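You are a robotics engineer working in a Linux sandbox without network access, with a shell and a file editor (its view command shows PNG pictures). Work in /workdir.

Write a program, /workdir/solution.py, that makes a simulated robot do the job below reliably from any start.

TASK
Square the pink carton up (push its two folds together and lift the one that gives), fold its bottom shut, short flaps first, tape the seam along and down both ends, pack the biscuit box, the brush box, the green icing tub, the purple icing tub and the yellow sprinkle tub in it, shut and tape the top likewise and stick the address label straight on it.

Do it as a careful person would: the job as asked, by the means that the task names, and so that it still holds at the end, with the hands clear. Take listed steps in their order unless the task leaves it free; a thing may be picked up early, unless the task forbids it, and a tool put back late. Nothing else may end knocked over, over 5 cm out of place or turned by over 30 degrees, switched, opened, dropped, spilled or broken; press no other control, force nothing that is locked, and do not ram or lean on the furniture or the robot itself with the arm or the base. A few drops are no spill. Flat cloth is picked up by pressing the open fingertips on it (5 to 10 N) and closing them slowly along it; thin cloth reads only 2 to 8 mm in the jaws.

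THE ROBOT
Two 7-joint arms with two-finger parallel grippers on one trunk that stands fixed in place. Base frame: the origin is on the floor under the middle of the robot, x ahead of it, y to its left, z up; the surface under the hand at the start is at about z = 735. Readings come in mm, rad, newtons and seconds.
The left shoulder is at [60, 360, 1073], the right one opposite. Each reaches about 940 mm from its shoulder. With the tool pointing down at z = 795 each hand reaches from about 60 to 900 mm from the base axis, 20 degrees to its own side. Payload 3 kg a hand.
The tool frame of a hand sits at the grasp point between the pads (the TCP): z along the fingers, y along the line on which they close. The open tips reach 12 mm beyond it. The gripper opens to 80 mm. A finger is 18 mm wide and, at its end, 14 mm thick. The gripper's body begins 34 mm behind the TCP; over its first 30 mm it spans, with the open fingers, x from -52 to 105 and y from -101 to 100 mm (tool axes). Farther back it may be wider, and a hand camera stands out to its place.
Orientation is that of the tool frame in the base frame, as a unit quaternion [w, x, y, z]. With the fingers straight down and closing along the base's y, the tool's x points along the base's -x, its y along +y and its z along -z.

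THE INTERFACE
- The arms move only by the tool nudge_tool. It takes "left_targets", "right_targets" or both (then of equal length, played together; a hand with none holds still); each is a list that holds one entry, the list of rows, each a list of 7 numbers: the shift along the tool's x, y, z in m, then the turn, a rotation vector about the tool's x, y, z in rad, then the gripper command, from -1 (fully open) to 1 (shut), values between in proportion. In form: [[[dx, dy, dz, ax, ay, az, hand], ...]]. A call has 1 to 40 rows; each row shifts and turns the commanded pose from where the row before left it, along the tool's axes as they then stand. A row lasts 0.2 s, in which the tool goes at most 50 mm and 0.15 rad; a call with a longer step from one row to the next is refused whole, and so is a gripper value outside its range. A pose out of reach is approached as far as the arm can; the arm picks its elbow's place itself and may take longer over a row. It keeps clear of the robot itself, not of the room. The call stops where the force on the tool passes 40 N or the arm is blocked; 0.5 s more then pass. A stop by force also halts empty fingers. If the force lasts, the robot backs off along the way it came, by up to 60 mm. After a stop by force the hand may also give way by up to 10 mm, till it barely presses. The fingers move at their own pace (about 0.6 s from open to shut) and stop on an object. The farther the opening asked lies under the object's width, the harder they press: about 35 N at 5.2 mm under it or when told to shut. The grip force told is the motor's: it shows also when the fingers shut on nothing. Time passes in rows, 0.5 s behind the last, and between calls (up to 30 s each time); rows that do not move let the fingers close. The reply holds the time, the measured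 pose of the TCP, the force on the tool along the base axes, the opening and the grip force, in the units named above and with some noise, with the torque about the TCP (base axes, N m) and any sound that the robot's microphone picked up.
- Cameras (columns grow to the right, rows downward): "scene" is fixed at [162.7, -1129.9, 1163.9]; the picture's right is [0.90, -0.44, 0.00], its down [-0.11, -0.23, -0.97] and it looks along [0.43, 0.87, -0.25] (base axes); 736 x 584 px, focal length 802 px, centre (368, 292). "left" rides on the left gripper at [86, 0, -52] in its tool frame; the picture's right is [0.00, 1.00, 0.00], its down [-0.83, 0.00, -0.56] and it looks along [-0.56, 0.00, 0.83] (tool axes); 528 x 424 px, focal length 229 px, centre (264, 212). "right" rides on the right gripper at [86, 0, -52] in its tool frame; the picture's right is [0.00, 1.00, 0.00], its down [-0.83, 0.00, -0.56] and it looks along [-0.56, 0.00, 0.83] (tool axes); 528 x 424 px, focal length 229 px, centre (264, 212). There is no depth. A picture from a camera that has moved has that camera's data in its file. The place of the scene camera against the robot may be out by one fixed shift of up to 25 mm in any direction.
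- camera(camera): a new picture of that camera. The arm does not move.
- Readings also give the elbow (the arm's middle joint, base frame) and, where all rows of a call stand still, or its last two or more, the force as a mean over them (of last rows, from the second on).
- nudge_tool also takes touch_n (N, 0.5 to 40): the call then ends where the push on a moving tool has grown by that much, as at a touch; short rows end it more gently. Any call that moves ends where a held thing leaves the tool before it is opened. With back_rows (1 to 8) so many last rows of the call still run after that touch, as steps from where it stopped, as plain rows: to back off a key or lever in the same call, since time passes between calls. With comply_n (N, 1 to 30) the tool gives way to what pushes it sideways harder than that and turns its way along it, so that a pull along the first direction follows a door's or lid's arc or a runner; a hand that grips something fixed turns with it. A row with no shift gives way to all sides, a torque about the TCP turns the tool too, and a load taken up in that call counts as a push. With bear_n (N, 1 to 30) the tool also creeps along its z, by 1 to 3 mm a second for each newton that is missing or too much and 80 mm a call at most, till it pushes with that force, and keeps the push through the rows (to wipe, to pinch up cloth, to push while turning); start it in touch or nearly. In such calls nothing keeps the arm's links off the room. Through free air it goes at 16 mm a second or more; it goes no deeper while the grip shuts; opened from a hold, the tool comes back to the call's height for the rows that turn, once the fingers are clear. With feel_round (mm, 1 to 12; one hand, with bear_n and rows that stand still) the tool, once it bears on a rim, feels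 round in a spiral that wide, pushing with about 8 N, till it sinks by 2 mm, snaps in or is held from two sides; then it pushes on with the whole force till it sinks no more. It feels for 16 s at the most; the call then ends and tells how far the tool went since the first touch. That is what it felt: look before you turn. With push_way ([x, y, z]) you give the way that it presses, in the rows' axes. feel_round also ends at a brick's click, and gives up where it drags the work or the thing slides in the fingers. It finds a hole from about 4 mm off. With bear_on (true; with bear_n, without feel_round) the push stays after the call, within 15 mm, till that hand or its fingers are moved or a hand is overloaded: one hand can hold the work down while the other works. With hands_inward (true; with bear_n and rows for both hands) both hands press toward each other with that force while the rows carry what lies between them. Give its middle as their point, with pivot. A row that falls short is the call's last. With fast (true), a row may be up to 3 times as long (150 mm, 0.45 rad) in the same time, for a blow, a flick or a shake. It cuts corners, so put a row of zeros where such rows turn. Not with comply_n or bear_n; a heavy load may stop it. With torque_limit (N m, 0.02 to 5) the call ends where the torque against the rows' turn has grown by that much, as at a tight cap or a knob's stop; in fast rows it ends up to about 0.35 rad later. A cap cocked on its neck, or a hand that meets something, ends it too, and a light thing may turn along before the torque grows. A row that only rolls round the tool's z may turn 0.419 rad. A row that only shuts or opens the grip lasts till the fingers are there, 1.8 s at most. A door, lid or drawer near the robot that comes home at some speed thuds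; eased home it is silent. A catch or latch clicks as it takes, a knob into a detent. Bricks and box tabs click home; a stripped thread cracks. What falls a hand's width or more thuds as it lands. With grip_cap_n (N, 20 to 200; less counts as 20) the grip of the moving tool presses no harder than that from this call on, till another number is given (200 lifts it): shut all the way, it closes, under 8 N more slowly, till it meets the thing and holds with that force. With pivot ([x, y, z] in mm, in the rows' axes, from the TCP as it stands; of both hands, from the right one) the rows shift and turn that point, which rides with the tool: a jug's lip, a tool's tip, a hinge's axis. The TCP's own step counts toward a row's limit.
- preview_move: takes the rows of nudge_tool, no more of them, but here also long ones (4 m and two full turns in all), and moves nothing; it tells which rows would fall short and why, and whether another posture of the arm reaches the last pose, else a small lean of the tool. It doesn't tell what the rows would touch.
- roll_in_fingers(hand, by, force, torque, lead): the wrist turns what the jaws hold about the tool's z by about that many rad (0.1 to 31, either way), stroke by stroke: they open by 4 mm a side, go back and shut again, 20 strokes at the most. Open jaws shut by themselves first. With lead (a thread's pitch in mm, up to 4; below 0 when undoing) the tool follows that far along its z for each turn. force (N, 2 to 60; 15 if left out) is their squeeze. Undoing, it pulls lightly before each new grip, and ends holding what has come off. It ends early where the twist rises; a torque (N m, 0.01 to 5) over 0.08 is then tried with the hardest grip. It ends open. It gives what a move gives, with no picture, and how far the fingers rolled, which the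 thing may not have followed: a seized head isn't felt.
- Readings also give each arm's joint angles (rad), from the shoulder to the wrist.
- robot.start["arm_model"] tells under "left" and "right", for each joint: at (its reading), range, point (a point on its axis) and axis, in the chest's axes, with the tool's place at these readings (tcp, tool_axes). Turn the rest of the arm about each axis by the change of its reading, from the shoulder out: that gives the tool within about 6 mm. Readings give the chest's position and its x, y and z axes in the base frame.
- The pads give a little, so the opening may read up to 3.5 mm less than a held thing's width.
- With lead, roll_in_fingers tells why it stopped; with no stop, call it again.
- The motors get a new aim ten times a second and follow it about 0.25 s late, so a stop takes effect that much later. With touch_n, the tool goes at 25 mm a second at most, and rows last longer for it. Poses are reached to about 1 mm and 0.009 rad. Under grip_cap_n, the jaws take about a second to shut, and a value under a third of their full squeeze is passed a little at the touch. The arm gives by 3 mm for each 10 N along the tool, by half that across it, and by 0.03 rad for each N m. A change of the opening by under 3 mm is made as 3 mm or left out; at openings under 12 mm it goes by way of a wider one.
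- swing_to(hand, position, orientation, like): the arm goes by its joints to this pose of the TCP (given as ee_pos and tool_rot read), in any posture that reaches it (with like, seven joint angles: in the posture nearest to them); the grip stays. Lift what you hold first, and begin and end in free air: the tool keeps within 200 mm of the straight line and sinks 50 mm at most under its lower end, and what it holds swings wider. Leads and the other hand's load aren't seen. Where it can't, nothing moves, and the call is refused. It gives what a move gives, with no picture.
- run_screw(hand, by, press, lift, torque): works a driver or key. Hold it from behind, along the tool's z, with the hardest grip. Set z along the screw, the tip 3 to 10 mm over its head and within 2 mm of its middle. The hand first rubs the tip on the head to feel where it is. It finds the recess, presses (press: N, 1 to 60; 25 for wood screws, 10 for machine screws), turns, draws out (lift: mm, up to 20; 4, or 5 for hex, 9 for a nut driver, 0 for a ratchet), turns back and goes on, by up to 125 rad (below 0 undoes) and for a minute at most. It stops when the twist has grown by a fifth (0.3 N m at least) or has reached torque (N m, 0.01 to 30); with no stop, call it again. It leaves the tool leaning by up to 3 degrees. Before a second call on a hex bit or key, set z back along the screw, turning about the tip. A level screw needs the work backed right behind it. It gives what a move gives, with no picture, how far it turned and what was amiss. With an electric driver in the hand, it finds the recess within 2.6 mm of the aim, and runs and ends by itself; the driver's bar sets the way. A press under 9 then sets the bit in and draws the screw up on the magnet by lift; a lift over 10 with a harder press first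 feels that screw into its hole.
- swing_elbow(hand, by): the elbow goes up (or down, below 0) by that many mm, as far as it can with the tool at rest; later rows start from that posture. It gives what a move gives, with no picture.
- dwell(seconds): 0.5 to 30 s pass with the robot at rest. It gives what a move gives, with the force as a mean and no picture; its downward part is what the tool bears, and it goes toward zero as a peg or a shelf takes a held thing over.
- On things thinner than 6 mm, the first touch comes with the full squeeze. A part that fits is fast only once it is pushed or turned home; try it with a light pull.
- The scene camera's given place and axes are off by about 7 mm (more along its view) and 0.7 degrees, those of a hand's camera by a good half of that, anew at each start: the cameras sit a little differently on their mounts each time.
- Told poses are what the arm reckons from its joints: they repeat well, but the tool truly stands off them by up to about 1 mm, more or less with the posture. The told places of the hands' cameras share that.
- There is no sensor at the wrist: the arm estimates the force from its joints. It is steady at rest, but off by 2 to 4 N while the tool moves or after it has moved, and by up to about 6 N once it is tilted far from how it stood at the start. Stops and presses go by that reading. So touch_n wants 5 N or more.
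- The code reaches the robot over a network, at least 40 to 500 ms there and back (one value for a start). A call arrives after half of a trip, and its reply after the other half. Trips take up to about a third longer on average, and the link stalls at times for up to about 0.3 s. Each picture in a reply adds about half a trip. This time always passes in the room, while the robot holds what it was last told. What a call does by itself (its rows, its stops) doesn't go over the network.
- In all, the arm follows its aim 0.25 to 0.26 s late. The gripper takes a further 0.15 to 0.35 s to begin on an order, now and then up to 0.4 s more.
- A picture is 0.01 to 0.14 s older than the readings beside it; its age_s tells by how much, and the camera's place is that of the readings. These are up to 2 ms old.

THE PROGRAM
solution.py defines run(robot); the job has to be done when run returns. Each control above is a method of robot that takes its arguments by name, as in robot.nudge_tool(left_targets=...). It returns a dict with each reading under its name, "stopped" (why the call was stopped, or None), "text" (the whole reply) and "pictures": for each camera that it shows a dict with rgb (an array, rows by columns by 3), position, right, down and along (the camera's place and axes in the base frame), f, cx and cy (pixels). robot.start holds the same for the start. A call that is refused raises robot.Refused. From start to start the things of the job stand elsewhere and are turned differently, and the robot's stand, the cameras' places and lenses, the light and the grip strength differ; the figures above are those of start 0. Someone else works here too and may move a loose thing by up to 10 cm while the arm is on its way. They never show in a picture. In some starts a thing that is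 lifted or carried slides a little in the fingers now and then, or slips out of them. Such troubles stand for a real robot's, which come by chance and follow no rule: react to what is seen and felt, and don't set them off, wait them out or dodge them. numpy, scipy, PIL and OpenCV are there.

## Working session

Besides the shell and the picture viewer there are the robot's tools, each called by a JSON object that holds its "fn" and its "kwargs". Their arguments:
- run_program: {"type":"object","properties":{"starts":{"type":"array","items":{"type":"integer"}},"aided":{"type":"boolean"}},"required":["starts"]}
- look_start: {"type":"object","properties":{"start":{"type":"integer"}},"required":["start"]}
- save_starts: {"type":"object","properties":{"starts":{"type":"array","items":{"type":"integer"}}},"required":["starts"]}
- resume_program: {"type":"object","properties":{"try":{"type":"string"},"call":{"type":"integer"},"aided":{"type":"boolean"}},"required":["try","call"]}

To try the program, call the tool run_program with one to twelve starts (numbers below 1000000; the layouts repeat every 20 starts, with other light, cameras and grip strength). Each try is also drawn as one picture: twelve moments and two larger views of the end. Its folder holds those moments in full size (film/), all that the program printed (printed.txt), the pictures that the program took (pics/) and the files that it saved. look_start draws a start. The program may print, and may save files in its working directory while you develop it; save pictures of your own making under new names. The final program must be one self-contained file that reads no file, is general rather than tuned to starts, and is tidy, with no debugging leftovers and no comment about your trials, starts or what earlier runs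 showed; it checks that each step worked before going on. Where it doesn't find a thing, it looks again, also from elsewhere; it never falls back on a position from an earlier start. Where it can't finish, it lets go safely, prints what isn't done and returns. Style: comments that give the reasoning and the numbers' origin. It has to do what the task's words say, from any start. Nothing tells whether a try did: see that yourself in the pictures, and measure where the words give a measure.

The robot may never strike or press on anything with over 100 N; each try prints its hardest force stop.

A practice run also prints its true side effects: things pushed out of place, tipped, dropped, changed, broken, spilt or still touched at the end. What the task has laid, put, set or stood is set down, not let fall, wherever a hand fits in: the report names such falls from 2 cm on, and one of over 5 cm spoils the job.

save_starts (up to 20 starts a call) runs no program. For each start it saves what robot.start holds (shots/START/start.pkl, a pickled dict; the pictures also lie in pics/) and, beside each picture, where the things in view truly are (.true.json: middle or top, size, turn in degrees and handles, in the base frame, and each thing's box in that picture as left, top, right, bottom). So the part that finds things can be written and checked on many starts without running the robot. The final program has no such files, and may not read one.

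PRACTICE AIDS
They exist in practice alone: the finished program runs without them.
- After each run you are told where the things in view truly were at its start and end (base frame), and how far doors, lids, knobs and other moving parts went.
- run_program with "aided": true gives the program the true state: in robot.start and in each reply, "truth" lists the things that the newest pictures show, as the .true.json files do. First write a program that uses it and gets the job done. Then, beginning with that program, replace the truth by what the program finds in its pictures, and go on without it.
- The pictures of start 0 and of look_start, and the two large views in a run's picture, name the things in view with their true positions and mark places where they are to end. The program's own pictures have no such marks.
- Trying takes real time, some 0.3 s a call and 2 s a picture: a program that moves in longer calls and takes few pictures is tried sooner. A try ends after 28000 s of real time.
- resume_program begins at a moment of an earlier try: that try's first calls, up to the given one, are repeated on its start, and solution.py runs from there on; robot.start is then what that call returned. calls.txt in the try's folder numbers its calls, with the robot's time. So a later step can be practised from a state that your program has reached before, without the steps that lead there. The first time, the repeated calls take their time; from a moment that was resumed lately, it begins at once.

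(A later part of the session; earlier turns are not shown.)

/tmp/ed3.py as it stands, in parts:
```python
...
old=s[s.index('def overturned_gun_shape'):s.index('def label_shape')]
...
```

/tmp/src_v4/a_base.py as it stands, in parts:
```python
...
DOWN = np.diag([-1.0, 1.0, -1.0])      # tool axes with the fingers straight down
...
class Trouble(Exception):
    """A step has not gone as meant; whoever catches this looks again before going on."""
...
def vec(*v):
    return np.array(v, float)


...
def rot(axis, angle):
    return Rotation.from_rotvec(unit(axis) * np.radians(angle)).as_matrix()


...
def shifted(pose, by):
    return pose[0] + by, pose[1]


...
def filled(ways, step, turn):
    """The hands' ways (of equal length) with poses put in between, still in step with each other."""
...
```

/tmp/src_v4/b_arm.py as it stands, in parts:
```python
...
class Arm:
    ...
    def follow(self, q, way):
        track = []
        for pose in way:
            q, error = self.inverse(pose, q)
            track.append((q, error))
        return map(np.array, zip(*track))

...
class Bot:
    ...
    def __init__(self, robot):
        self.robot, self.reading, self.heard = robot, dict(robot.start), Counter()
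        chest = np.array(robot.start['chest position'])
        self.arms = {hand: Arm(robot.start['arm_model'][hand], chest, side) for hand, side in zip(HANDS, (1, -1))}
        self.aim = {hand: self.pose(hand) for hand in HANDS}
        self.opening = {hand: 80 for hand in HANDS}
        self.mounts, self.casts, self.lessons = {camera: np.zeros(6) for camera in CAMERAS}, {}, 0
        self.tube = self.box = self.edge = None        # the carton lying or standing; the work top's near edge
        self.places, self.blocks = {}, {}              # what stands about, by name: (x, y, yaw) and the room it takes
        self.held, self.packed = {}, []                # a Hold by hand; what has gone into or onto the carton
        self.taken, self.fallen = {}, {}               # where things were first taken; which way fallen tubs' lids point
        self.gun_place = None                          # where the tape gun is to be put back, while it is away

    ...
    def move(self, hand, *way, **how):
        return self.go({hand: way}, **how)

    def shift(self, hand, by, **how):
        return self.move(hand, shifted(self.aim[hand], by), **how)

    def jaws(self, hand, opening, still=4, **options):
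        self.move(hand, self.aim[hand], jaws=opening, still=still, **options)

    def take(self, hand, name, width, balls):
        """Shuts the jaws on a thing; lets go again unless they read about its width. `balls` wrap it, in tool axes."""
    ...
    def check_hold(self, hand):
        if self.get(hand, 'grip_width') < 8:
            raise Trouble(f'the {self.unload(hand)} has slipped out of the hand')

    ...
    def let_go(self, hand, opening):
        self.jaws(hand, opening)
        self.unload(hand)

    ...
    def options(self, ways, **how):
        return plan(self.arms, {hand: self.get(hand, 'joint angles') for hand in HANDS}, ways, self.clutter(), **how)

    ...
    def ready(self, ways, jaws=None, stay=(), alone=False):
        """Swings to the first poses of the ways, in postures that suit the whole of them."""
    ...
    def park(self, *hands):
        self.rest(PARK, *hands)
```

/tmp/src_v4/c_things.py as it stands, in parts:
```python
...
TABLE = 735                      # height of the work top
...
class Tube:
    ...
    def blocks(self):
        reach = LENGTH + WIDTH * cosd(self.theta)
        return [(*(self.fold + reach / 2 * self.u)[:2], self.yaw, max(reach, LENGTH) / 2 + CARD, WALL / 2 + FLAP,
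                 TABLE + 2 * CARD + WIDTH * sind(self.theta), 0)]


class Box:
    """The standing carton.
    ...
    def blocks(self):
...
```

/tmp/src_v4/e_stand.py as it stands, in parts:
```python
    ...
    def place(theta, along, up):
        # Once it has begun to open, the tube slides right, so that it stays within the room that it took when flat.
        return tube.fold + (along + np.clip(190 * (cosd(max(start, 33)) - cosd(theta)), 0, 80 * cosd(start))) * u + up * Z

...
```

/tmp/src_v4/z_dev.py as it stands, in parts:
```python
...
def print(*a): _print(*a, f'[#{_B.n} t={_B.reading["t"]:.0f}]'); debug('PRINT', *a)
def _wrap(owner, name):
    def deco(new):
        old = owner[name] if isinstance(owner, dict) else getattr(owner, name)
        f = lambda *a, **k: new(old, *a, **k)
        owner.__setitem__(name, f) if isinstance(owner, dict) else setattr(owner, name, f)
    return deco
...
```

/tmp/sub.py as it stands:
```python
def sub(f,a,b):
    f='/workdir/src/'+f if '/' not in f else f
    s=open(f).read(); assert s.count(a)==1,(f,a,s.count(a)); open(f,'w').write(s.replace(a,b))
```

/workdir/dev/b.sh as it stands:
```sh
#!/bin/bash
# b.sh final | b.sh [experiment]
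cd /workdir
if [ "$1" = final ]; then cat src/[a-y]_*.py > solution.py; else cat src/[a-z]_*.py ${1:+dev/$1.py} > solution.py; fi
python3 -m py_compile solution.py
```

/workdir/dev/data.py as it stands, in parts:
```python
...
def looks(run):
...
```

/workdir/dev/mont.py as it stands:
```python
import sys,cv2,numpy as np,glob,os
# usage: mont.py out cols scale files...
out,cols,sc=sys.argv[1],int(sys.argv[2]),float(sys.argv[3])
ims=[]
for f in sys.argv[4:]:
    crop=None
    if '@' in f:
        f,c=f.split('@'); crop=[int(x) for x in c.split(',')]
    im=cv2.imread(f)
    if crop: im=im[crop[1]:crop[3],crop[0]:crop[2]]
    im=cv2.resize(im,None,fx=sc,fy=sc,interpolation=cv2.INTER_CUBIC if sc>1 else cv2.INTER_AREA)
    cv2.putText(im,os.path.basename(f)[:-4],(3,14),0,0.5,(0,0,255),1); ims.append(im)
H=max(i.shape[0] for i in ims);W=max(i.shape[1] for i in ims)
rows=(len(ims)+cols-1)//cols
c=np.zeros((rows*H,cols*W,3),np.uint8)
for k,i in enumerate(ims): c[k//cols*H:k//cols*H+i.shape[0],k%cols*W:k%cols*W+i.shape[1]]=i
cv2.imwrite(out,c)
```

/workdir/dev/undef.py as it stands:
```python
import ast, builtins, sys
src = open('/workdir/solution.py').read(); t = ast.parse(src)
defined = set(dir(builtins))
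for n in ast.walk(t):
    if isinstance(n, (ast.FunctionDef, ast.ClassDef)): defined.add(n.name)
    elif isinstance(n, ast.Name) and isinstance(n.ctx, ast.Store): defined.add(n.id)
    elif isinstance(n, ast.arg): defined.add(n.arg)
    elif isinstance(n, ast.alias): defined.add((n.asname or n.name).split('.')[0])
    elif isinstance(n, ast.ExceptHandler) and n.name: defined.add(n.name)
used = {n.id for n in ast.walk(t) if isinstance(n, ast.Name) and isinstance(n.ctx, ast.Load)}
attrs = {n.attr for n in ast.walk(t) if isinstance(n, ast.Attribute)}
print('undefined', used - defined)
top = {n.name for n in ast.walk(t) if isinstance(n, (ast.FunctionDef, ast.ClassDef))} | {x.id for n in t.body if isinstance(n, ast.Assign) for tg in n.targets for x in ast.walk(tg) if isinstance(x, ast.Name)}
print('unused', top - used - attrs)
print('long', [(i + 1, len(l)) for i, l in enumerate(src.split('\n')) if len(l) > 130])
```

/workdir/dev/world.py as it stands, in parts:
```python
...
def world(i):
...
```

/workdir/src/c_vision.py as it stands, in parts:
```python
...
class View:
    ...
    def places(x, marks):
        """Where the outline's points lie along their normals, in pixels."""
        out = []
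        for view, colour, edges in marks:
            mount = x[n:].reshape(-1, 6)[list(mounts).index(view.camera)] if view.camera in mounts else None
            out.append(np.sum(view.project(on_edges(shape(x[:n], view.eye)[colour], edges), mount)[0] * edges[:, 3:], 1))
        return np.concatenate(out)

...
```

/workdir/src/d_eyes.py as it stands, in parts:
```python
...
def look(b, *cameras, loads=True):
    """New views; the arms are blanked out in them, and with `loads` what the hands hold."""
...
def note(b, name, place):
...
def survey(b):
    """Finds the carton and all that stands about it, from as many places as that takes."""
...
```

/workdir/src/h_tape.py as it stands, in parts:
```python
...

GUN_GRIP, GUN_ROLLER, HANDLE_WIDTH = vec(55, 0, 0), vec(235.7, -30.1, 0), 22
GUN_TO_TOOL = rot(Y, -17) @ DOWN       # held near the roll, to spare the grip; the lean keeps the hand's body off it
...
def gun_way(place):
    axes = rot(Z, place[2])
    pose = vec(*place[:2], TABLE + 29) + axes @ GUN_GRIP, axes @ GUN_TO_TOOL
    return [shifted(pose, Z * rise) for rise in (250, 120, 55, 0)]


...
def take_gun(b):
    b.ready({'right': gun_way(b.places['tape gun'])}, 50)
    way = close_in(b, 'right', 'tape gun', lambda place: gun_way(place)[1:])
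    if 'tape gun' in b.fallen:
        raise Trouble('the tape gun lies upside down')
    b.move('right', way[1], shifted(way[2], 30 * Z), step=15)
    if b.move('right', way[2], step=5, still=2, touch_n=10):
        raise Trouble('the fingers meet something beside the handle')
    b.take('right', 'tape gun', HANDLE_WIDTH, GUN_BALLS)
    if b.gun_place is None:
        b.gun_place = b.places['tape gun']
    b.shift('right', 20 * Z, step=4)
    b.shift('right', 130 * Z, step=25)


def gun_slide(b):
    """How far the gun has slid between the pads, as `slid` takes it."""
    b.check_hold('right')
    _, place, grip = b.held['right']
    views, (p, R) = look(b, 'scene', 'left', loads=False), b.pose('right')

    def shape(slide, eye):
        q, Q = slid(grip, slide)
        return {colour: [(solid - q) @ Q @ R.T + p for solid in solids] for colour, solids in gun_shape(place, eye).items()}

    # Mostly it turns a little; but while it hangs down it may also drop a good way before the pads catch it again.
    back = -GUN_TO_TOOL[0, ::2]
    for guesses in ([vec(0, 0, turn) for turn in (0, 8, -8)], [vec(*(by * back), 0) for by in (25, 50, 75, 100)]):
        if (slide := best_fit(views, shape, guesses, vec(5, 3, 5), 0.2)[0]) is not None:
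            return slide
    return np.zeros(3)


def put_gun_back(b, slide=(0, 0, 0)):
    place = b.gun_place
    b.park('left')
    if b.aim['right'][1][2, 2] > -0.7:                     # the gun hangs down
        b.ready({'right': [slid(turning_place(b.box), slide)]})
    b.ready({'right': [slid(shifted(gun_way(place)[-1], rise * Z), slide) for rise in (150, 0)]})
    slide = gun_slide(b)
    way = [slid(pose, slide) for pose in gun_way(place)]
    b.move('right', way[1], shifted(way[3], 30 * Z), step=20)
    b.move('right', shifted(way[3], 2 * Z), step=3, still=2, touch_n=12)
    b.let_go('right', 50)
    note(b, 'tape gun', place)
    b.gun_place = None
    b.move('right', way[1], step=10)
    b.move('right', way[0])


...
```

{"fn": "run_program", "kwargs": {"starts": [2,8]}}

```text
start 2: the program ran to its end; ended at 44 s after 26 calls; force stops 0; side effects: none; picture: runs/100_start2/film.png
truly, at the start (base frame, mm): pink carton middle [515.0, 115.0, 737.0], turned -90.0 degrees; biscuit box middle [782.0, 221.0, 752.0], turned -108.0 degrees; pink carton inside top [470.0, 115.0, 813.0], turned -90.0 degrees; brush box middle [704.0, -9.0, 745.0], turned -72.0 degrees; green icing tub middle [723.0, -145.0, 753.0], turned 170.0 degrees; purple icing tub middle [518.0, 286.0, 753.0], turned -159.0 degrees; yellow sprinkle tub middle [407.0, 414.0, 753.0], turned -58.0 degrees; address label middle [630.0, 345.0, 810.0], turned -90.0 degrees; label feeder middle [656.0, 345.0, 772.0], turned -90.0 degrees; red tape gun middle [554.0, -286.0, 764.0], turned 10.0 degrees; pink carton left bottom flap middle [430.0, 145.0, 743.0], turned to 0.0 degrees (shut 90.0, open 0.0); pink carton left wall middle [515.0, 145.0, 743.0],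 turned to 2.0 degrees (shut 90.0, open 0.0); pink carton left top flap middle [600.0, 145.0, 743.0], turned to 0.0 degrees (shut 90.0, open 0.0); pink carton front bottom flap middle [426.0, 115.0, 737.0], turned to 0.0 degrees (shut 90.0, open 0.0); pink carton front top flap middle [604.0, 115.0, 737.0], turned to 0.0 degrees (shut 90.0, open 0.0)
truly, at the end (base frame, mm): biscuit box middle [782.0, 221.0, 752.0], turned -108.0 degrees; pink carton inside top [470.0, 115.0, 813.0], turned -90.0 degrees; brush box middle [704.0, -9.0, 745.0], turned -72.0 degrees; green icing tub middle [723.0, -145.0, 753.0], turned 170.0 degrees; purple icing tub middle [518.0, 286.0, 753.0], turned -159.0 degrees; yellow sprinkle tub middle [407.0, 414.0, 753.0], turned -58.0 degrees; address label middle [630.0, 345.0, 810.0], turned -90.0 degrees; red tape gun middle [554.0, -286.0, 764.0], turned 10.0 degrees; label feeder middle [656.0, 345.0, 772.0], turned -90.0 degrees; pink carton left wall middle [515.0, 145.0, 743.0], turned to 2.0 degrees (shut 90.0, open 0.0); pink carton left bottom flap middle [430.0, 145.0, 743.0], turned to 0.0 degrees (shut 90.0, open 0.0); pink carton left top flap middle [600.0, 145.0, 743.0], turned to 0.0 degrees (shut 90.0, open 0.0); pink carton front bottom flap middle [426.0, 115.0, 737.0], turned to 0.0 degrees (shut 90.0, open 0.0)
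truly, parts that move: pink carton left bottom flap turns from 90 (shut) to 0 (open) degrees: 0 at the start, 0 to 0 on the way, 0 at the end; pink carton left wall turns from 90 (shut) to 0 (open) degrees: 2 at the start, 2 to 2 on the way, 2 at the end; pink carton left top flap turns from 90 (shut) to 0 (open) degrees: 0 at the start, 0 to 0 on the way, 0 at the end; pink carton front bottom flap turns from 90 (shut) to 0 (open) degrees: 0 at the start, 0 to 0 on the way, 0 at the end; pink carton front top flap turns from 90 (shut) to 0 (open) degrees: 0 at the start, 0 to 0 on the way, 0 at the end; pink carton back wall turns from 90 (shut) to 0 (open) degrees: 178 at the start, 178 to 178 on the way, 178 at the end; pink carton back bottom flap turns from 90 (shut) to 0 (open) degrees: 0 at the start, 0 to 0 on the way, 0 at the end; pink carton right wall turns from 90 (shut) to 0 (open) degrees: 2 at the start, 2 to 2 on the way, 2 at the end
score 0.19770341549381332 [#21 t=29]
While exp: a pose was out of reach. [#23 t=36]
Not done: exp. [#24 t=38]

start 8: the program ran to its end; ended at 84 s after 40 calls; force stops 0; side effects: parcel gun is still touched; picture: runs/100_start8/film.png
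truly, at the start (base frame, mm): pink carton middle [482.0, 47.0, 737.0], turned -64.0 degrees; biscuit box middle [813.0, 81.0, 752.0], turned 113.0 degrees; pink carton inside top [441.0, 27.0, 813.0], turned -64.0 degrees; brush box middle [711.0, 24.0, 745.0], turned -96.0 degrees; green icing tub middle [657.0, -261.0, 753.0], turned -125.0 degrees; purple icing tub middle [635.0, 215.0, 753.0], turned 71.0 degrees; yellow sprinkle tub middle [439.0, 226.0, 753.0], turned 100.0 degrees; address label middle [726.0, 233.0, 810.0], turned -98.0 degrees; pink carton right wall middle [560.0, -116.0, 739.0], turned to 2.0 degrees (shut 90.0, open 0.0); pink carton right top flap middle [636.0, -79.0, 739.0], turned to -0.0 degrees (shut 90.0, open 0.0); pink carton back wall middle [547.0, -89.0, 746.0], turned to 178.0 degrees (shut 90.0, open 0.0); red tape gun middle [562.0, -398.0, 764.0], turned 9.0 degrees; carton leaflet middle [882.0, -215.0, 868.0], turned -94.0 degrees; pink carton left top flap middle [545.0, 110.0, 743.0], turned to 0.0 degrees (shut 90.0, open 0.0); pink carton back top flap middle [627.0, -50.0, 746.0], turned to 0.0 degrees (shut 90.0, open 0.0); pink carton right bottom flap middle [483.0, -152.0, 739.0], turned to -0.0 degrees (shut 90.0, open 0.0)
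truly, at the end (base frame, mm): biscuit box middle [813.0, 81.0, 752.0], turned 113.0 degrees; pink carton inside top [441.0, 27.0, 813.0], turned -64.0 degrees; brush box middle [711.0, 24.0, 745.0], turned -96.0 degrees; green icing tub middle [657.0, -261.0, 753.0], turned -125.0 degrees; purple icing tub middle [635.0, 215.0, 753.0], turned 71.0 degrees; yellow sprinkle tub middle [439.0, 226.0, 753.0], turned 100.0 degrees; address label middle [726.0, 233.0, 810.0], turned -98.0 degrees; red tape gun middle [485.0, -410.0, 947.0], turned -171.0 degrees; pink carton right bottom flap middle [483.0, -152.0, 739.0], turned to -0.0 degrees (shut 90.0, open 0.0); pink carton back bottom flap middle [466.0, -127.0, 746.0], turned to 0.0 degrees (shut 90.0, open 0.0)
truly, parts that move: pink carton right wall turns from 90 (shut) to 0 (open) degrees: 2 at the start, 2 to 2 on the way, 2 at the end; pink carton right top flap turns from 90 (shut) to 0 (open) degrees: -0 at the start, -0 to -0 on the way, -0 at the end; pink carton back wall turns from 90 (shut) to 0 (open) degrees: 178 at the start, 178 to 178 on the way, 178 at the end; pink carton left top flap turns from 90 (shut) to 0 (open) degrees: 0 at the start, 0 to 0 on the way, 0 at the end; pink carton back top flap turns from 90 (shut) to 0 (open) degrees: 0 at the start, 0 to 0 on the way, 0 at the end; pink carton right bottom flap turns from 90 (shut) to 0 (open) degrees: -0 at the start, -0 to -0 on the way, -0 at the end; pink carton back bottom flap turns from 90 (shut) to 0 (open) degrees: 0 at the start, 0 to 0 on the way, 0 at the end; pink carton left wall turns from 90 (shut) to 0 (open) degrees: 2 at the start, 2 to 2 on the way, 2 at the end
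score 0.24796827598095206 [#21 t=38]
grip 22.1 19.4 [#25 t=52]
top 22.1 [-0.6 -1.1 -4. ] [0.2, 0.34, -0.11] [#28 t=60]
dwell 22.1 [-0.5 -1.  -4.1] [0.2, 0.35, -0.11] [#31 t=66]
tip 22.1 [-1.2  0.4 -2.7] [0.33, 0.4, -0.28] [#34 t=71]
top 22.1 [ 0.9  0.6 -1.2] [0.08, 0.04, -0.16] [#37 t=76]
other 21.8 [-1.9  0.2 -1.8] [-0.31, -0.71, 0.12] [#40 t=82]
The carton is packed, taped and labelled. [#40 t=82]
```

```bash
cd /workdir; tail -8 runs/100_start2/log.txt; python3 dev/mont.py /tmp/m.png 5 0.55 $(ls runs/100_start8/pics/*_scene.png | tail -5) $(ls runs/100_start8/pics/*_right.png | tail -5)
```

```text
#22 33s travel<ready R[ 428 -326  964] F[ 0 -1  0] w50.0
#23 36s exp< R[ 428 -326  852] F[0 0 0] w50.0
   >> right hand out of reach, approached as far as the arm can: row 4 (row 4: the arm can't take that pose from this posture; short by 28.0 mm and 0.0 rad)
PRINT While exp: a pose was out of reach.
#24 38s lift<withdraw R[ 428 -326  942] F[ 0  0 -1] w50.0
PRINT Not done: exp.
#25 40s travel<ready L[ 480  300 1140] F[1 0 0] w80.0
#26 44s travel<ready R[ 480 -300 1140] F[ 0 -2 -1] w50.0
```

View /tmp/m.png

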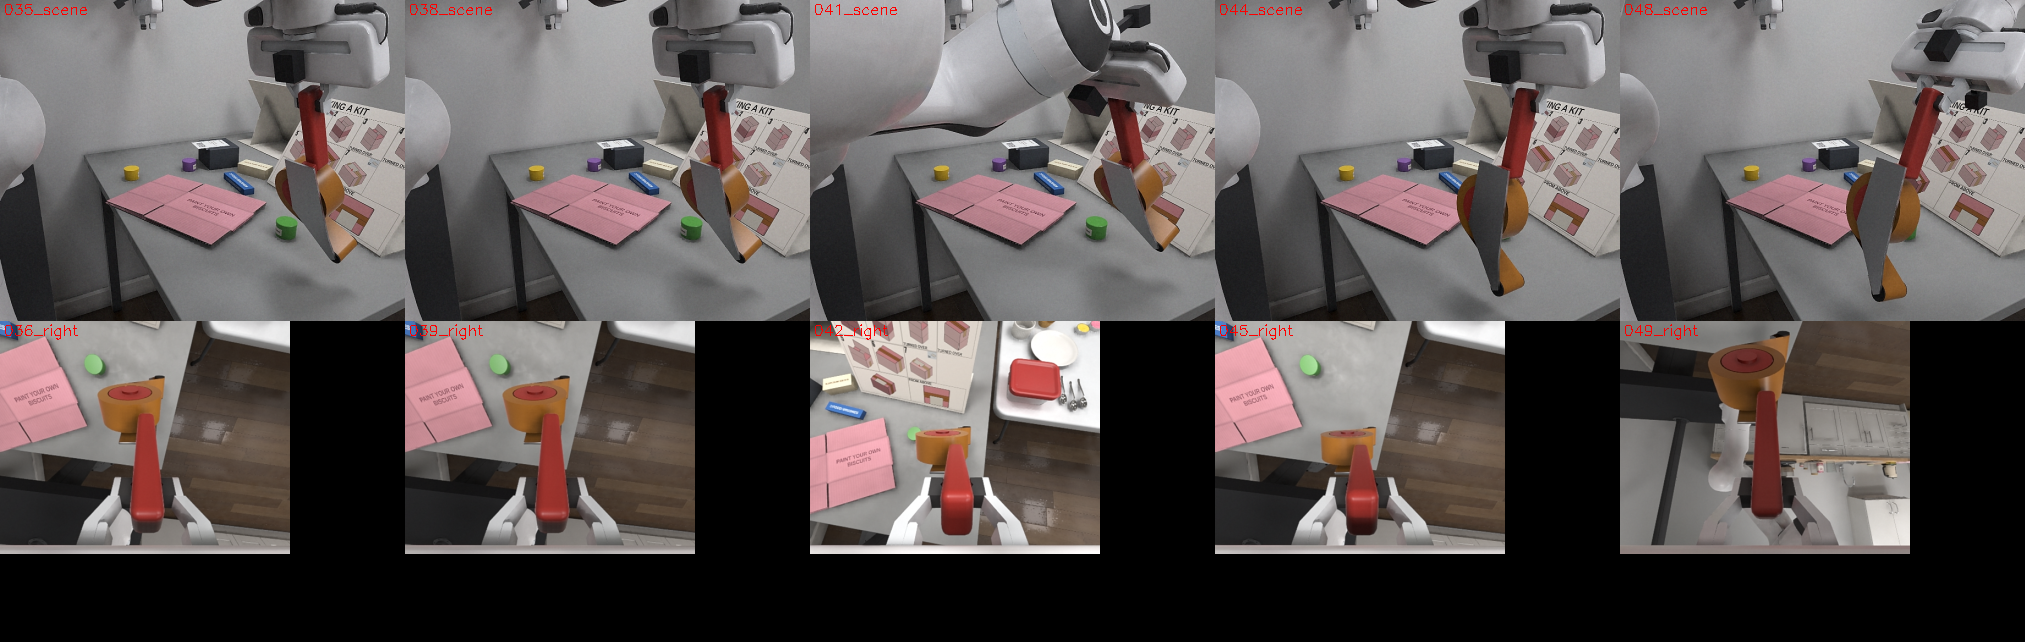

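```bash
cd /workdir; cat > /tmp/g3.py <<'E'
exec(open('/workdir/dev/world.py').read())
np.set_printoptions(precision=2)
for i in (2,8):
    b=world(i); place=b.places['tape gun']; axes=rot(Z,place[2]); print(place, b.arms['right'].limits.T, b.arms['right'].zero)
    pose = vec(*place[:2], TABLE + 29) + axes @ vec(-38, 0, 0), axes @ rot(Y, -15) @ rot(Z, 180) @ DOWN
    top = shifted(pose, 310 * Z + axes @ vec(100, 0, 0))
    tip = (top[0], axes @ rot(Y, -50) @ rot(Z, 180) @ DOWN)
    way = [shifted(pose, 200 * Z), pose, top, tip]
    for sc,q in b.options({'right':way},alone=True)[:3]:
        tr,_=b.arms['right'].follow(q['right'][None],filled({'right':way[:2]},40,.15)['right']); print(round(sc,2),q['right'],tr[-1,0])
E
python3 /tmp/g3.py; sed -n 50,75p src/b_arm.py; python3 dev/mont.py /tmp/m.png 3 0.7 $(ls runs/100_start2/film/*.png | sed -n 8,10p)
```

```text
[ 465. -319.   10.] [[-2.86 -1.73 -2.86  0.1  -2.86 -0.58 -3.65]
 [ 2.86  1.73  2.86  3.04  2.86  3.12  2.08]] [-0.44 -0.26 -0.05  2.6  -0.02  0.8  -0.47]
0.2 [ 1.22 -1.27 -1.26  2.83 -1.37  1.19 -2.35] [ 1.52 -1.24 -1.99  2.72 -2.07  0.95 -2.1 ]
0.19 [ 1.15 -1.1  -1.22  2.83 -1.28  1.03 -2.39] [ 1.63 -1.03 -2.02  2.7  -2.03  0.76 -2.  ]
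0.12 [ 1.28 -1.45 -1.29  2.82 -1.46  1.37 -2.32] [ 1.42 -1.43 -1.98  2.74 -2.12  1.12 -2.2 ]
[ 472. -429.    9.] [[-2.86 -1.73 -2.86  0.1  -2.86 -0.58 -3.65]
 [ 2.86  1.73  2.86  3.04  2.86  3.12  2.08]] [ 0.17  0.19  0.08  1.99 -0.02  0.96  0.26]
0.22 [ 0.8  -0.9  -1.2   2.81 -1.1   0.8  -2.79] [ 1.57 -0.78 -2.19  2.61 -1.93  0.42 -2.2 ]
0.06 [ 1.01 -1.48 -1.33  2.77 -1.44  1.35 -2.63] [ 1.12 -1.49 -1.98  2.69 -2.06  1.1  -2.55]
0.09 [ 0.71 -0.76 -1.1   2.83 -0.95  0.68 -2.88] [ 2.1  -0.51 -2.63  2.53 -2.07  0.07 -1.84]
        q[0], q[1:20] = now, now + rng.normal(0, 0.3, (19, 7))
        q, error = self.inverse(pose, np.clip(q, *self.limits.T), 40)
        kept = []
        for one in q[error < 3e-3]:
            if all(np.abs(one - other).max() > 0.12 for other in kept):
                kept.append(one)
        return np.array(kept).reshape(-1, 7)

    def follow(self, q, way):
        track = []
        for pose in way:
            q, error = self.inverse(pose, q)
            track.append((q, error))
        return map(np.array, zip(*track))

    def balls(self, q):
        """Balls (x, y, z, radius) round the links, the hand and the load."""
        p, R, points, axes = self.forward(q.reshape(-1, 7))
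        elbow, wrist, beam = points[:, 3], points[:, 4], -self.side * 80 * axes[:, 5]
        forearm = 384 * np.sign(np.sum(axes[:, 4] * (wrist - elbow), 1, keepdims=True)) * axes[:, 4]
        links = np.stack([(points[:, 1] + 2 * points[:, 2]) / 3, elbow, wrist - 0.8 * forearm, wrist - 0.55 * forearm,
                          wrist - 0.28 * forearm + beam, wrist + beam, wrist], 1)
        carried = np.vstack([self.HAND, self.load])
        middles = np.concatenate([links, p[:, None] + carried[:, :3] @ R.transpose(0, 2, 1)], 1)
        radii = np.broadcast_to(np.r_[self.LINK_RADII, carried[:, 3]][:, None], (*middles.shape[:2], 1))
        return np.concatenate([middles, radii], 2).reshape(*q.shape[:-1], -1, 4)
```

View /tmp/m.png

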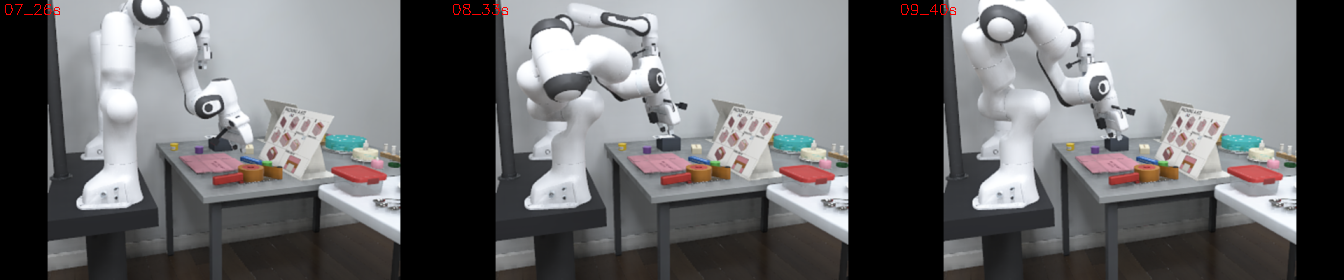

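```bash
cd /workdir; grep -n "grip_cap" src/*.py; cat > /tmp/ed4.py <<'E'
exec(open('/tmp/sub.py').read())
sub('h_tape.py', '''    if 'tape gun' in b.fallen:
        raise Trouble('the tape gun lies upside down')
''', '''    if 'tape gun' in b.fallen:
        hang_gun(b)
        lay_gun_over(b)
        raise Trouble('the tape gun lay upside down and has been turned over')
''')
sub('h_tape.py', '''def gun_slide(b):''', '''def hang_gun(b):
    """Lifts an overturned gun by the end of its handle, with the hand facing back. So held, it swings down between the pads."""
    place = b.places['tape gun']
    axes = rot(Z, place[2])
    grip = vec(*place[:2], TABLE + 18) + axes @ GUN_END, axes @ rot(Y, -15) @ rot(Z, 180) @ DOWN
    way = [shifted(grip, 200 * Z), shifted(grip, 50 * Z), grip, shifted(grip, axes @ vec(90, 0, 360))]
    b.shift('right', 150 * Z)
    b.ready({'right': way})
    b.move('right', way[1], step=15)
    if b.move('right', grip, step=5, still=2, touch_n=10):
        raise Trouble('the fingers meet something beside the handle')
    b.take('right', 'tape gun', HANDLE_WIDTH, np.array([[0, 0, 160, 90], [0, 0, 240, 60]]))
    b.move('right', way[3], step=10)


def lay_gun_over(b):
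    """Lays the hanging gun down in its place, to the other side than it was lifted from.

    At 20 N the pads hold its 4 N no more than 30 degrees off the plumb. So the hand leans back till the gun has
    swung through, grips it hard and leans forward; then the gun lands on the tip of its plate and turns about that.
    """
    axes = rot(Z, b.gun_place[2])
    tip = vec(*b.gun_place[:2], TABLE) + axes @ vec(246, 0, 0)
    arc = [(tip + axes @ rot(Y, slope) @ (GUN_END + vec(-246, 0, 30)), axes @ rot(Y, -17 - slope / 7) @ DOWN)
           for slope in range(55, -1, -5)]
    above = [(arc[0][0] + 120 * Z, axes @ rot(Y, lean) @ DOWN) for lean in (0, 45, -25)]
    b.park('left')
    b.ready({'right': above + arc})
    try:
        b.jaws('right', 0, grip_cap_n=20)
        b.move('right', above[1], turn=0.06, still=3)
    finally:
        b.jaws('right', 0, grip_cap_n=200)
    b.check_hold('right')
    b.move('right', above[2], *arc, step=8, turn=0.06, still=2)
    b.let_go('right', 50)
    del b.fallen['tape gun']
    note(b, 'tape gun', b.gun_place)
    b.shift('right', 200 * Z, step=15)


def gun_slide(b):''')
sub('h_tape.py', '''    place = b.gun_place
    b.park('left')
''', '''    if 'tape gun' in b.fallen:
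        return lay_gun_over(b)
    place = b.gun_place
    b.park('left')
''')
sub('h_tape.py', '''GUN_GRIP, GUN_ROLLER, HANDLE_WIDTH = vec(55, 0, 0), vec(235.7, -30.1, 0), 22''', '''GUN_GRIP, GUN_END, GUN_ROLLER, HANDLE_WIDTH = vec(55, 0, 0), vec(-38, 0, 0), vec(235.7, -30.1, 0), 22''')
sub('b_arm.py', '''        self.taken, self.fallen = {}, {}               # where things were first taken; which way fallen tubs' lids point''',
 '''        self.taken, self.fallen = {}, {}               # where things were first taken; how those are turned that fell over''')
E
python3 /tmp/ed4.py; cat > /tmp/g3.py <<'E'
exec(open('/workdir/dev/world.py').read())
np.set_printoptions(precision=2)
for i in range(20):
    b=world(i)
    if 'tape gun' not in b.places: continue
    place=b.places['tape gun']; axes=rot(Z,place[2]); del b.blocks['tape gun']
    tip = vec(*place[:2], TABLE) + axes @ vec(246, 0, 0)
    arc = [(tip + axes @ rot(Y, slope) @ (GUN_END + vec(-246, 0, 30)), axes @ rot(Y, -17 - slope / 7) @ DOWN) for slope in range(55, -1, -5)]
    above = [(arc[0][0] + 120 * Z, axes @ rot(Y, lean) @ DOWN) for lean in (0, 45, -25)]
    sc,q=b.options({'right':above+arc},alone=True)[0]; print(i,place,round(sc,2),q['right'],arc[0][0],arc[-1][0])
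for place in ((265,-249,17),(482,-440,61),(448,-576,120),(600,-300,170),(500,-400,-90),(400,-300,-30),(620,-500,45)):
    axes = rot(Z, place[2])
    grip = vec(*place[:2], TABLE + 18) + axes @ GUN_END, axes @ rot(Y, -15) @ rot(Z, 180) @ DOWN
    way = [shifted(grip, 200 * Z), shifted(grip, 50 * Z), grip, shifted(grip, axes @ vec(90, 0, 360))]
    for w in (way,gun_way(vec(*place))):
        o=b.options({'right':w},alone=True); print(place, o and (round(o[0][0],2),o[0][1]['right']))
E
python3 /tmp/g3.py; grep -l "mounts" dev/e*.py | tail -3; for s in 2 8 9; do grep -a "carton" runs/099_start$s/log.txt | tail -1 | cut -c1-200; done
```

```text
0 [ 544. -407.    3.] -0.02 [ 0.01  0.11 -0.08  1.84  0.01  1.19 -0.13] [ 651.53 -401.36  984.85] [ 506.05 -408.99  765.  ]
1 [ 432. -304.   13.] 0.15 [-0.54 -0.28  0.66  2.22  0.19  1.15 -0.21] [ 536.92 -279.78  984.85] [ 394.97 -312.55  765.  ]
2 [ 465. -319.   10.] 0.2 [-0.46 -0.15  0.55  2.12  0.08  1.14 -0.12] [ 571.04 -300.3   984.85] [ 427.58 -325.6   765.  ]
3 [ 519. -402.    4.] 0.35 [ 0.87  0.06 -0.95  1.94  0.05  1.17 -0.17] [ 626.42 -394.49  984.85] [ 481.09 -404.65  765.  ]
4 [ 452. -381.    9.] 0.23 [-1.08 -0.32  0.98  2.17  0.29  1.17 -0.39] [ 558.35 -364.16  984.85] [ 414.47 -386.94  765.  ]
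5 [ 502. -341.    4.] 0.16 [-0.3  -0.02  0.34  2.    0.01  1.16 -0.03] [ 609.42 -333.49  984.85] [ 464.09 -343.65  765.  ]
6 [ 386. -425.   11.] 0.07 [ 0.91 -0.61 -0.87  2.35 -0.48  1.25  0.11] [ 491.7  -404.45  984.85] [ 348.7  -432.25  765.  ]
7 [ 439. -401.    3.] 0.2 [-1.13 -0.37  0.96  2.2   0.33  1.18 -0.38] [ 546.53 -395.36  984.85] [ 401.05 -402.99  765.  ]
8 [ 472. -429.    9.] 0.27 [-0.33 -0.11  0.22  2.1   0.03  1.14 -0.28] [ 578.35 -412.16  984.85] [ 434.47 -434.94  765.  ]
9 [ 400. -432.   10.] 0.12 [ 0.94 -0.56 -0.92  2.3  -0.47  1.24  0.09] [ 506.04 -413.3   984.85] [ 362.58 -438.6   765.  ]
11 [ 547. -414.    6.] -0.05 [ 0.09  0.12 -0.17  1.83  0.02  1.19 -0.19] [ 654.09 -402.74  984.85] [ 509.21 -417.97  765.  ]
13 [ 433. -416.    7.] 0.19 [-0.9  -0.31  0.75  2.22  0.23  1.16 -0.39] [ 539.88 -402.88  984.85] [ 395.28 -420.63  765.  ]
14 [ 365. -419.   10.] 0.01 [ 0.88 -0.68 -0.83  2.4  -0.51  1.28  0.16] [ 471.04 -400.3   984.85] [ 327.58 -425.6   765.  ]
15 [ 459. -403.    3.] 0.22 [-0.78 -0.18  0.67  2.14  0.13  1.15 -0.22] [ 566.53 -397.36  984.85] [ 421.05 -404.99  765.  ]
17 [ 587. -388.    8.] -1.14 [-0.11  0.24  0.1   1.66 -0.02  1.24 -0.14] [ 693.63 -373.01  984.85] [ 549.37 -393.29  765.  ]
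18 [ 469. -395.    6.] 0.23 [-0.39 -0.12  0.33  2.12  0.04  1.14 -0.18] [ 576.09 -383.74  984.85] [ 431.21 -398.97  765.  ]
19 [ 476. -305.   16.] 0.22 [-0.23 -0.09  0.38  2.08  0.04  1.15 -0.15] [ 579.51 -275.32  984.85] [ 439.47 -315.47  765.  ]
(265, -249, 17) (np.float64(-3.54), array([ 0.82, -0.58, -0.05,  2.93,  2.86, -0.57,  0.7 ]))
(265, -249, 17) (np.float64(-1.51), array([-0.44, -1.63,  0.99,  3.02,  1.18,  1.45, -0.63]))
(482, -440, 61) (np.float64(0.37), array([-0.58, -0.21,  0.25,  2.65,  0.49,  0.71,  1.37]))
(482, -440, 61) (np.float64(0.43), array([-0.08, -0.26, -0.07,  2.55,  0.37,  0.78, -1.46]))
(448, -576, 120) (np.float64(0.62), array([-0.21,  0.08, -0.38,  2.26,  0.17,  1.05,  0.35]))
(448, -576, 120) (np.float64(0.48), array([-0.11, -0.25, -0.38,  2.45,  0.07,  1.18, -2.6 ]))
(600, -300, 170) (np.float64(0.68), array([ 0.13,  0.36, -0.06,  1.85,  0.09,  1.19,  0.2 ]))
(600, -300, 170) (np.float64(0.46), array([ 0.04,  0.06,  0.07,  2.11,  0.08,  1.26, -2.89]))
(500, -400, -90) (np.float64(0.46), array([-0.01, -0.12,  0.08,  2.55, -0.37,  0.77, -1.23]))
(500, -400, -90) (np.float64(0.42), array([-1.3 , -0.57,  1.16,  2.51,  0.3 ,  0.85,  1.18]))
(400, -300, -30) (np.float64(0.07), array([ 1.24, -1.06, -1.04,  2.95, -1.25,  1.18, -1.45]))
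(400, -300, -30) (np.float64(0.22), array([ 0.87, -0.68, -0.75,  2.76, -0.88,  0.88,  1.29]))
(620, -500, 45) (np.float64(0.35), array([ 0.89,  0.52, -1.31,  2.18,  0.97,  0.96,  1.35]))
(620, -500, 45) (np.float64(0.74), array([-0.03,  0.17, -0.2 ,  2.05,  0.4 ,  0.8 , -1.27]))
PRINT The carton is packed, taped and labelled.
PRINT The carton is packed, taped and labelled.
PRINT The carton is packed, taped and labelled.
```

```bash
cd /workdir; cat > /tmp/ed5.py <<'E'
exec(open('/tmp/sub.py').read())
sub('h_tape.py', '''    above = [(arc[0][0] + 120 * Z, axes @ rot(Y, lean) @ DOWN) for lean in (0, 45, -25)]
''', '''    high = vec(550, *arc[0][0][1:]) + 120 * Z              # at this reach the hand can lean both ways
    above = [(high, axes @ rot(Y, lean) @ DOWN) for lean in (0, 45, -25)]
''')
E
python3 /tmp/ed5.py; sed -i 's/above = \[(arc\[0\]\[0\] + 120 \* Z,/above = [(vec(550, *arc[0][0][1:]) + 120 * Z,/; /^for place in/,$d' /tmp/g3.py; python3 /tmp/g3.py | awk '{printf "%s ", $0; print ""}' | cut -c1-32 | tr '\n' ';'; echo; sed -n '/^class Box/,/def numbers/p' src/c_things.py; for s in 8 9; do grep -a -i "find_carton\|box\|edge" runs/099_start$s/log.txt | tail -3 | cut -c1-200; grep -a "tape gun" runs/099_start$s/log.txt | head -3 | cut -c1-200; done; sed -n 60,105p src/z_dev.py | cut -c1-220 | grep -n "find\b\|def run\|carry_out" 
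```

```text
0 [ 544. -407.    3.] 0.43 [ 0.2;1 [ 432. -304.   13.] 0.18 [-0.7;2 [ 465. -319.   10.] 0.2 [-0.34;3 [ 519. -402.    4.] 0.37 [ 0.3;4 [ 452. -381.    9.] 0.22 [-0.8;5 [ 502. -341.    4.] 0.26 [ 0.5;6 [ 386. -425.   11.] 0.07 [-0.9;7 [ 439. -401.    3.] 0.19 [-0.9;8 [ 472. -429.    9.] 0.27 [-0.3;9 [ 400. -432.   10.] 0.11 [-0.9;11 [ 547. -414.    6.] 0.47 [ 0.;13 [ 433. -416.    7.] 0.19 [-0.;14 [ 365. -419.   10.] 0.0 [-0.9;15 [ 459. -403.    3.] 0.22 [-0.;17 [ 587. -388.    8.] 0.4 [ 0.0;18 [ 469. -395.    6.] 0.23 [-0.;19 [ 476. -305.   16.] 0.24 [-0.;
class Box:
    """The standing carton.

    `rim` is the middle between the upper long creases, `s` points along the seam to the left and `f`
    across it, away from the robot. `skew` is how far the end walls are turned from square, and `flaps`
    tells how far each upper flap is folded in (0 upright, 90 shut), by the way it lies from the middle.
    """

    def __init__(self, x, y, yaw, upright, skew=0.0, flaps=(0, 0, 0, 0)):
        self.upright, self.skew, self.flaps = upright, skew, dict(zip(SIDES, flaps))
        self.rim = vec(x, y, TABLE + WALL + (CARD if upright else FLAP + 0.5))
        self.yaw = wrap(yaw - 90, 180) + 90
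        self.s = vec(cosd(self.yaw), sind(self.yaw), 0)
        self.f = np.cross(self.s, Z)
        self.top = self.rim + CARD * Z

    def numbers(self):
   #118 find biscuit box [812.  77. -67.] 0.90/71
   #118 find brush box [710.  22.  83.] 0.55/46 0.55/46 0.55/46 0.55/46
PRINT k 0.6 True tcp [ 634.5 -228.4 1165.4] edge 364 carton moved [0.1 0.5 0. ] gun False
   #13 find tape gun [ 470. -431.    9.] 0.84/452
   #101 find tape gun [ 470. -429.    9.] 0.84/131
   #103 find tape gun [ 474. -429.    9.] 0.79/122
   #116 find biscuit box [483. 168.  -8.] 0.36/35 0.39/9 0.36/35 0.31/12 0.05/1 0.54/15 0.05/1 0.39/9 0.94/34
   #116 find brush box [ 649. -119.   87.] 0.82/82
PRINT k 0.8 True tcp [ 562.9 -268.8 1194.2] edge 328 carton moved [0.1 0.1 0. ] gun [ 448.2 -570.7  121.7]
   #13 find tape gun [ 400. -433.    9.] 0.65/387 0.47/122 0.09/18 0.06/14 0.64/386 0.47/122
   #99 find tape gun [ 400. -434.   10.] 0.83/128
   #101 find tape gun [ 403. -434.    9.] 0.84/129
16:@_wrap(G, 'find')
21:    debug(f'   #{b.n} find', name, b.places[name].round() if ok else None, _fits(), *e); return ok
41:@_wrap(G, 'carry_out')
```

```bash
cd /workdir; grep -a " box \[\| carton \[\|#1[0-9]* box\|carton" runs/099_start8/log.txt | grep -a "#1[01]" | tail -3 | cut -c1-200; grep -a "#11[0-9] " runs/099_start9/log.txt | head -12 | cut -c1-160; cat > /tmp/mk41.py <<'E'
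import json,re
S={}
for s,home in ((8,(474,-429,9)),(9,(403,-434,9))):
    L=[json.loads(l) for l in open(f'/workdir/runs/099_start{s}/looks.jsonl')][-1]
    S[s]=dict(mounts=L['mounts'],home=home,p=L['reading']['right_ee_pos'],t=L['reading']['t'])
print(S)
E
python3 /tmp/mk41.py
```

```text
   #118 carton [512. -45.  92.  -1.  92.  92.  45.  44.] 0.96/419
   #118 find biscuit box [812.  77. -67.] 0.90/71
   #118 find brush box [710.  22.  83.] 0.55/46 0.55/46 0.55/46 0.55/46
#110 261s jaws<let_go R[ 563 -269 1194] F[-2  0  3] w39.8
#111 264s dwell<drop
#112 266s travel<ready L[ 480  300 1140] F[-2  3 -1] w80.0
#113 270s travel<ready R[ 480 -300 1140] F[2 0 0] w39.8
   #116 carton [443. -95.  92.  -2.  92.  92.  44.  45.] 0.91/445
   #116 find green icing tub [ 660. -236.    1.] 0.77/96
   #116 find purple icing tub [345. 350.  -3.] 1.00/63
   #116 find yellow sprinkle tub [468. 303.   0.] 0.60/43 0.60/43
   #116 find biscuit box [483. 168.  -8.] 0.36/35 0.39/9 0.36/35 0.31/12 0.05/1 0.54/15 0.05/1 0.39/9 0.94/34
   #116 find brush box [ 649. -119.   87.] 0.82/82
   #116 find tape gun None 0.04/11 0.15/20 0.10/18 0.16/16 0.10/9 0.16/8 0.12/11 0.13/15 0.15/17 0.22/18 0.17/19 0.18/19 0.16/16 0.10/9 0.00/0
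   #116 find label [592. 285.  37.] 0.56/37 0.26/15 0.19/15 0.56/37 0.00/0 0.32/16 0.46/12 0.38/9 0.97/37
{8: {'mounts': {'scene': [-0.9408477986286147, 15.404673486155732, 6.251924693465595, -0.27081701346270154, 0.3611044658198835, 0.07937242310315734], 'left': [-4.969763959356776, -3.1900963349840046, -5.519786124034804, 0.11688125948048282, 0.02586281007583278, -0.42259963857609506], 'right': [-2.1679851839816835, -2.1856563700712077, -4.580195516513457, -0.18491093081422322, 0.29430840542444175, -0.13327633814711146]}, 'home': (474, -429, 9), 'p': [452.6, -424.6, 1170.0], 't': 324.7}, 9: {'mounts': {'scene': [6.60308990024593, 22.9916961045732, 4.962324726034485, -0.16597075181918436, -0.09461009578697054, 0.8360874647416143], 'left': [0.34272087090121367, 1.5000607278684457, 0.4394595709133975, 0.05112800000846616, -0.004078909611023998, 0.22733254310876413], 'right': [-2.0364895227977, -0.9590783717641231, 1.0214362739123732, -0.03353155514607306, -0.04795090527348939, 0.07351349113027744]}, 'home': (403, -434, 9), 'p': [572.4, -345.7, 1170.6], 't': 301.5}}
```

```bash
cd /workdir; { echo "_S = $(python3 /tmp/mk41.py)"; cat <<'E'
def prep(b):
    s = 8 if b.reading['t'] > 315 else 9; S = _S[s]
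    b.mounts = {k: np.array(v) for k, v in S['mounts'].items()}; b.lessons = 7; b.edge = {8: 364, 9: 328}[s]
    n = {8: [512, -45, 92, -1, 92, 92, 45, 44], 9: [443, -95, 92, -2, 92, 92, 44, 45]}[s]
    b.box = Box(*n[:3], False, n[3], n[4:]); b.blocks['carton'] = b.box.blocks()
    b.gun_place = b.taken['tape gun'] = vec(*S['home'])
    survey(b)
@_wrap(Bot, 'move')
def _(old, b, hand, *way, **how):
    r = old(b, hand, *way, **how)
    if b.held and 'tape gun' in b.fallen: look(b, 'scene')
    return r
STEPS = (('prep', prep), STEPS[4])
TRIES = 3
E
} > dev/e41.py; dev/b.sh e41; python3 dev/undef.py | head -2
```

```text
undefined set()
unused {'__init__', '_'}
```

{"fn": "resume_program", "kwargs": {"try": "099_start8", "call": 134}}

```text
start 8: the program ran to its end; ended at 491 s after 70 calls; force stops 0; side effects: none; picture: runs/101_start8/film.png
truly, at the start (base frame, mm): pink carton middle [482.0, 47.0, 737.0], turned -64.0 degrees; biscuit box middle [813.0, 81.0, 752.0], turned 113.0 degrees; pink carton inside top [441.0, 27.0, 813.0], turned -64.0 degrees; brush box middle [711.0, 24.0, 745.0], turned -96.0 degrees; green icing tub middle [657.0, -261.0, 753.0], turned -125.0 degrees; purple icing tub middle [635.0, 215.0, 753.0], turned 71.0 degrees; yellow sprinkle tub middle [439.0, 226.0, 753.0], turned 100.0 degrees; address label middle [726.0, 233.0, 810.0], turned -98.0 degrees; pink carton right wall middle [560.0, -116.0, 739.0], turned to 2.0 degrees (shut 90.0, open 0.0); pink carton right top flap middle [636.0, -79.0, 739.0], turned to -0.0 degrees (shut 90.0, open 0.0); pink carton back wall middle [547.0, -89.0, 746.0], turned to 178.0 degrees (shut 90.0, open 0.0); red tape gun middle [562.0, -398.0, 764.0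], turned 9.0 degrees; carton leaflet middle [882.0, -215.0, 868.0], turned -94.0 degrees; pink carton left top flap middle [545.0, 110.0, 743.0], turned to 0.0 degrees (shut 90.0, open 0.0); pink carton back top flap middle [627.0, -50.0, 746.0], turned to 0.0 degrees (shut 90.0, open 0.0); pink carton right bottom flap middle [483.0, -152.0, 739.0], turned to -0.0 degrees (shut 90.0, open 0.0)
truly, at the end (base frame, mm): pink carton middle [435.0, -45.0, 861.0], turned -88.0 degrees; biscuit box middle [813.0, 81.0, 752.0], turned 113.0 degrees; pink carton inside top [512.0, -42.0, 906.0], turned -88.0 degrees; brush box middle [711.0, 24.0, 745.0], turned -96.0 degrees; green icing tub middle [673.0, -262.0, 753.0], turned -117.0 degrees; purple icing tub middle [635.0, 215.0, 753.0], turned 71.0 degrees; yellow sprinkle tub middle [439.0, 226.0, 753.0], turned 100.0 degrees; address label middle [726.0, 233.0, 810.0], turned -98.0 degrees; pink carton right bottom flap middle [515.0, -113.0, 907.0], turned to 91.5 degrees (shut 90.0, open 0.0); pink carton right wall middle [516.0, -151.0, 861.0], turned to 88.4 degrees (shut 90.0, open 0.0); pink carton front bottom flap middle [462.0, -44.0, 940.0], turned to 44.1 degrees (shut 90.0, open 0.0); pink carton back bottom flap middle [562.0, -45.0, 939.0], turned to 45.0 degrees (shut 90.0, open 0.0); pink carton left bottom flap middle [509.0, 24.0, 908.0], turned to 91.0 degrees (shut 90.0, open 0.0); pink carton left wall middle [509.0, 63.0, 861.0], turned to 88.4 degrees (shut 90.0, open 0.0); pink carton back wall middle [589.0, -44.0, 861.0], turned to 91.6 degrees (shut 90.0, open 0.0); pink carton right top flap middle [515.0, -151.0, 777.0], turned to -0.0 degrees (shut 90.0, open 0.0)
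truly, parts that move: pink carton right wall turns from 90 (shut) to 0 (open) degrees: 2 at the start, 2 to 135 on the way, 88.4 at the end; pink carton right top flap turns from 90 (shut) to 0 (open) degrees: -0 at the start, -0 to -0 on the way, -0 at the end; pink carton back wall turns from 90 (shut) to 0 (open) degrees: 178 at the start, 45 to 178 on the way, 91.6 at the end; pink carton left top flap turns from 90 (shut) to 0 (open) degrees: 0 at the start, 0 to 0 on the way, -0 at the end; pink carton back top flap turns from 90 (shut) to 0 (open) degrees: 0 at the start, 0 to 1.3 on the way, 1.2 at the end; pink carton right bottom flap turns from 90 (shut) to 0 (open) degrees: -0 at the start, -0 to 151.7 on the way, 91.5 at the end; pink carton back bottom flap turns from 90 (shut) to 0 (open) degrees: 0 at the start, -99.9 to 86.3 on the way, 45 at the end; pink carton left wall turns from 90 (shut) to 0 (open) degrees: 2 at the start, 2 to 135 on the way, 88.4 at the end
While taping the bottom: the tape gun has been moved. [#15 t=351]
While taping the bottom: the tape gun has been moved. [#30 t=382]
While taping the bottom: the tape gun lay upside down and has been turned over. [#67 t=485]
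Not done: taping the bottom. [#68 t=487]
```

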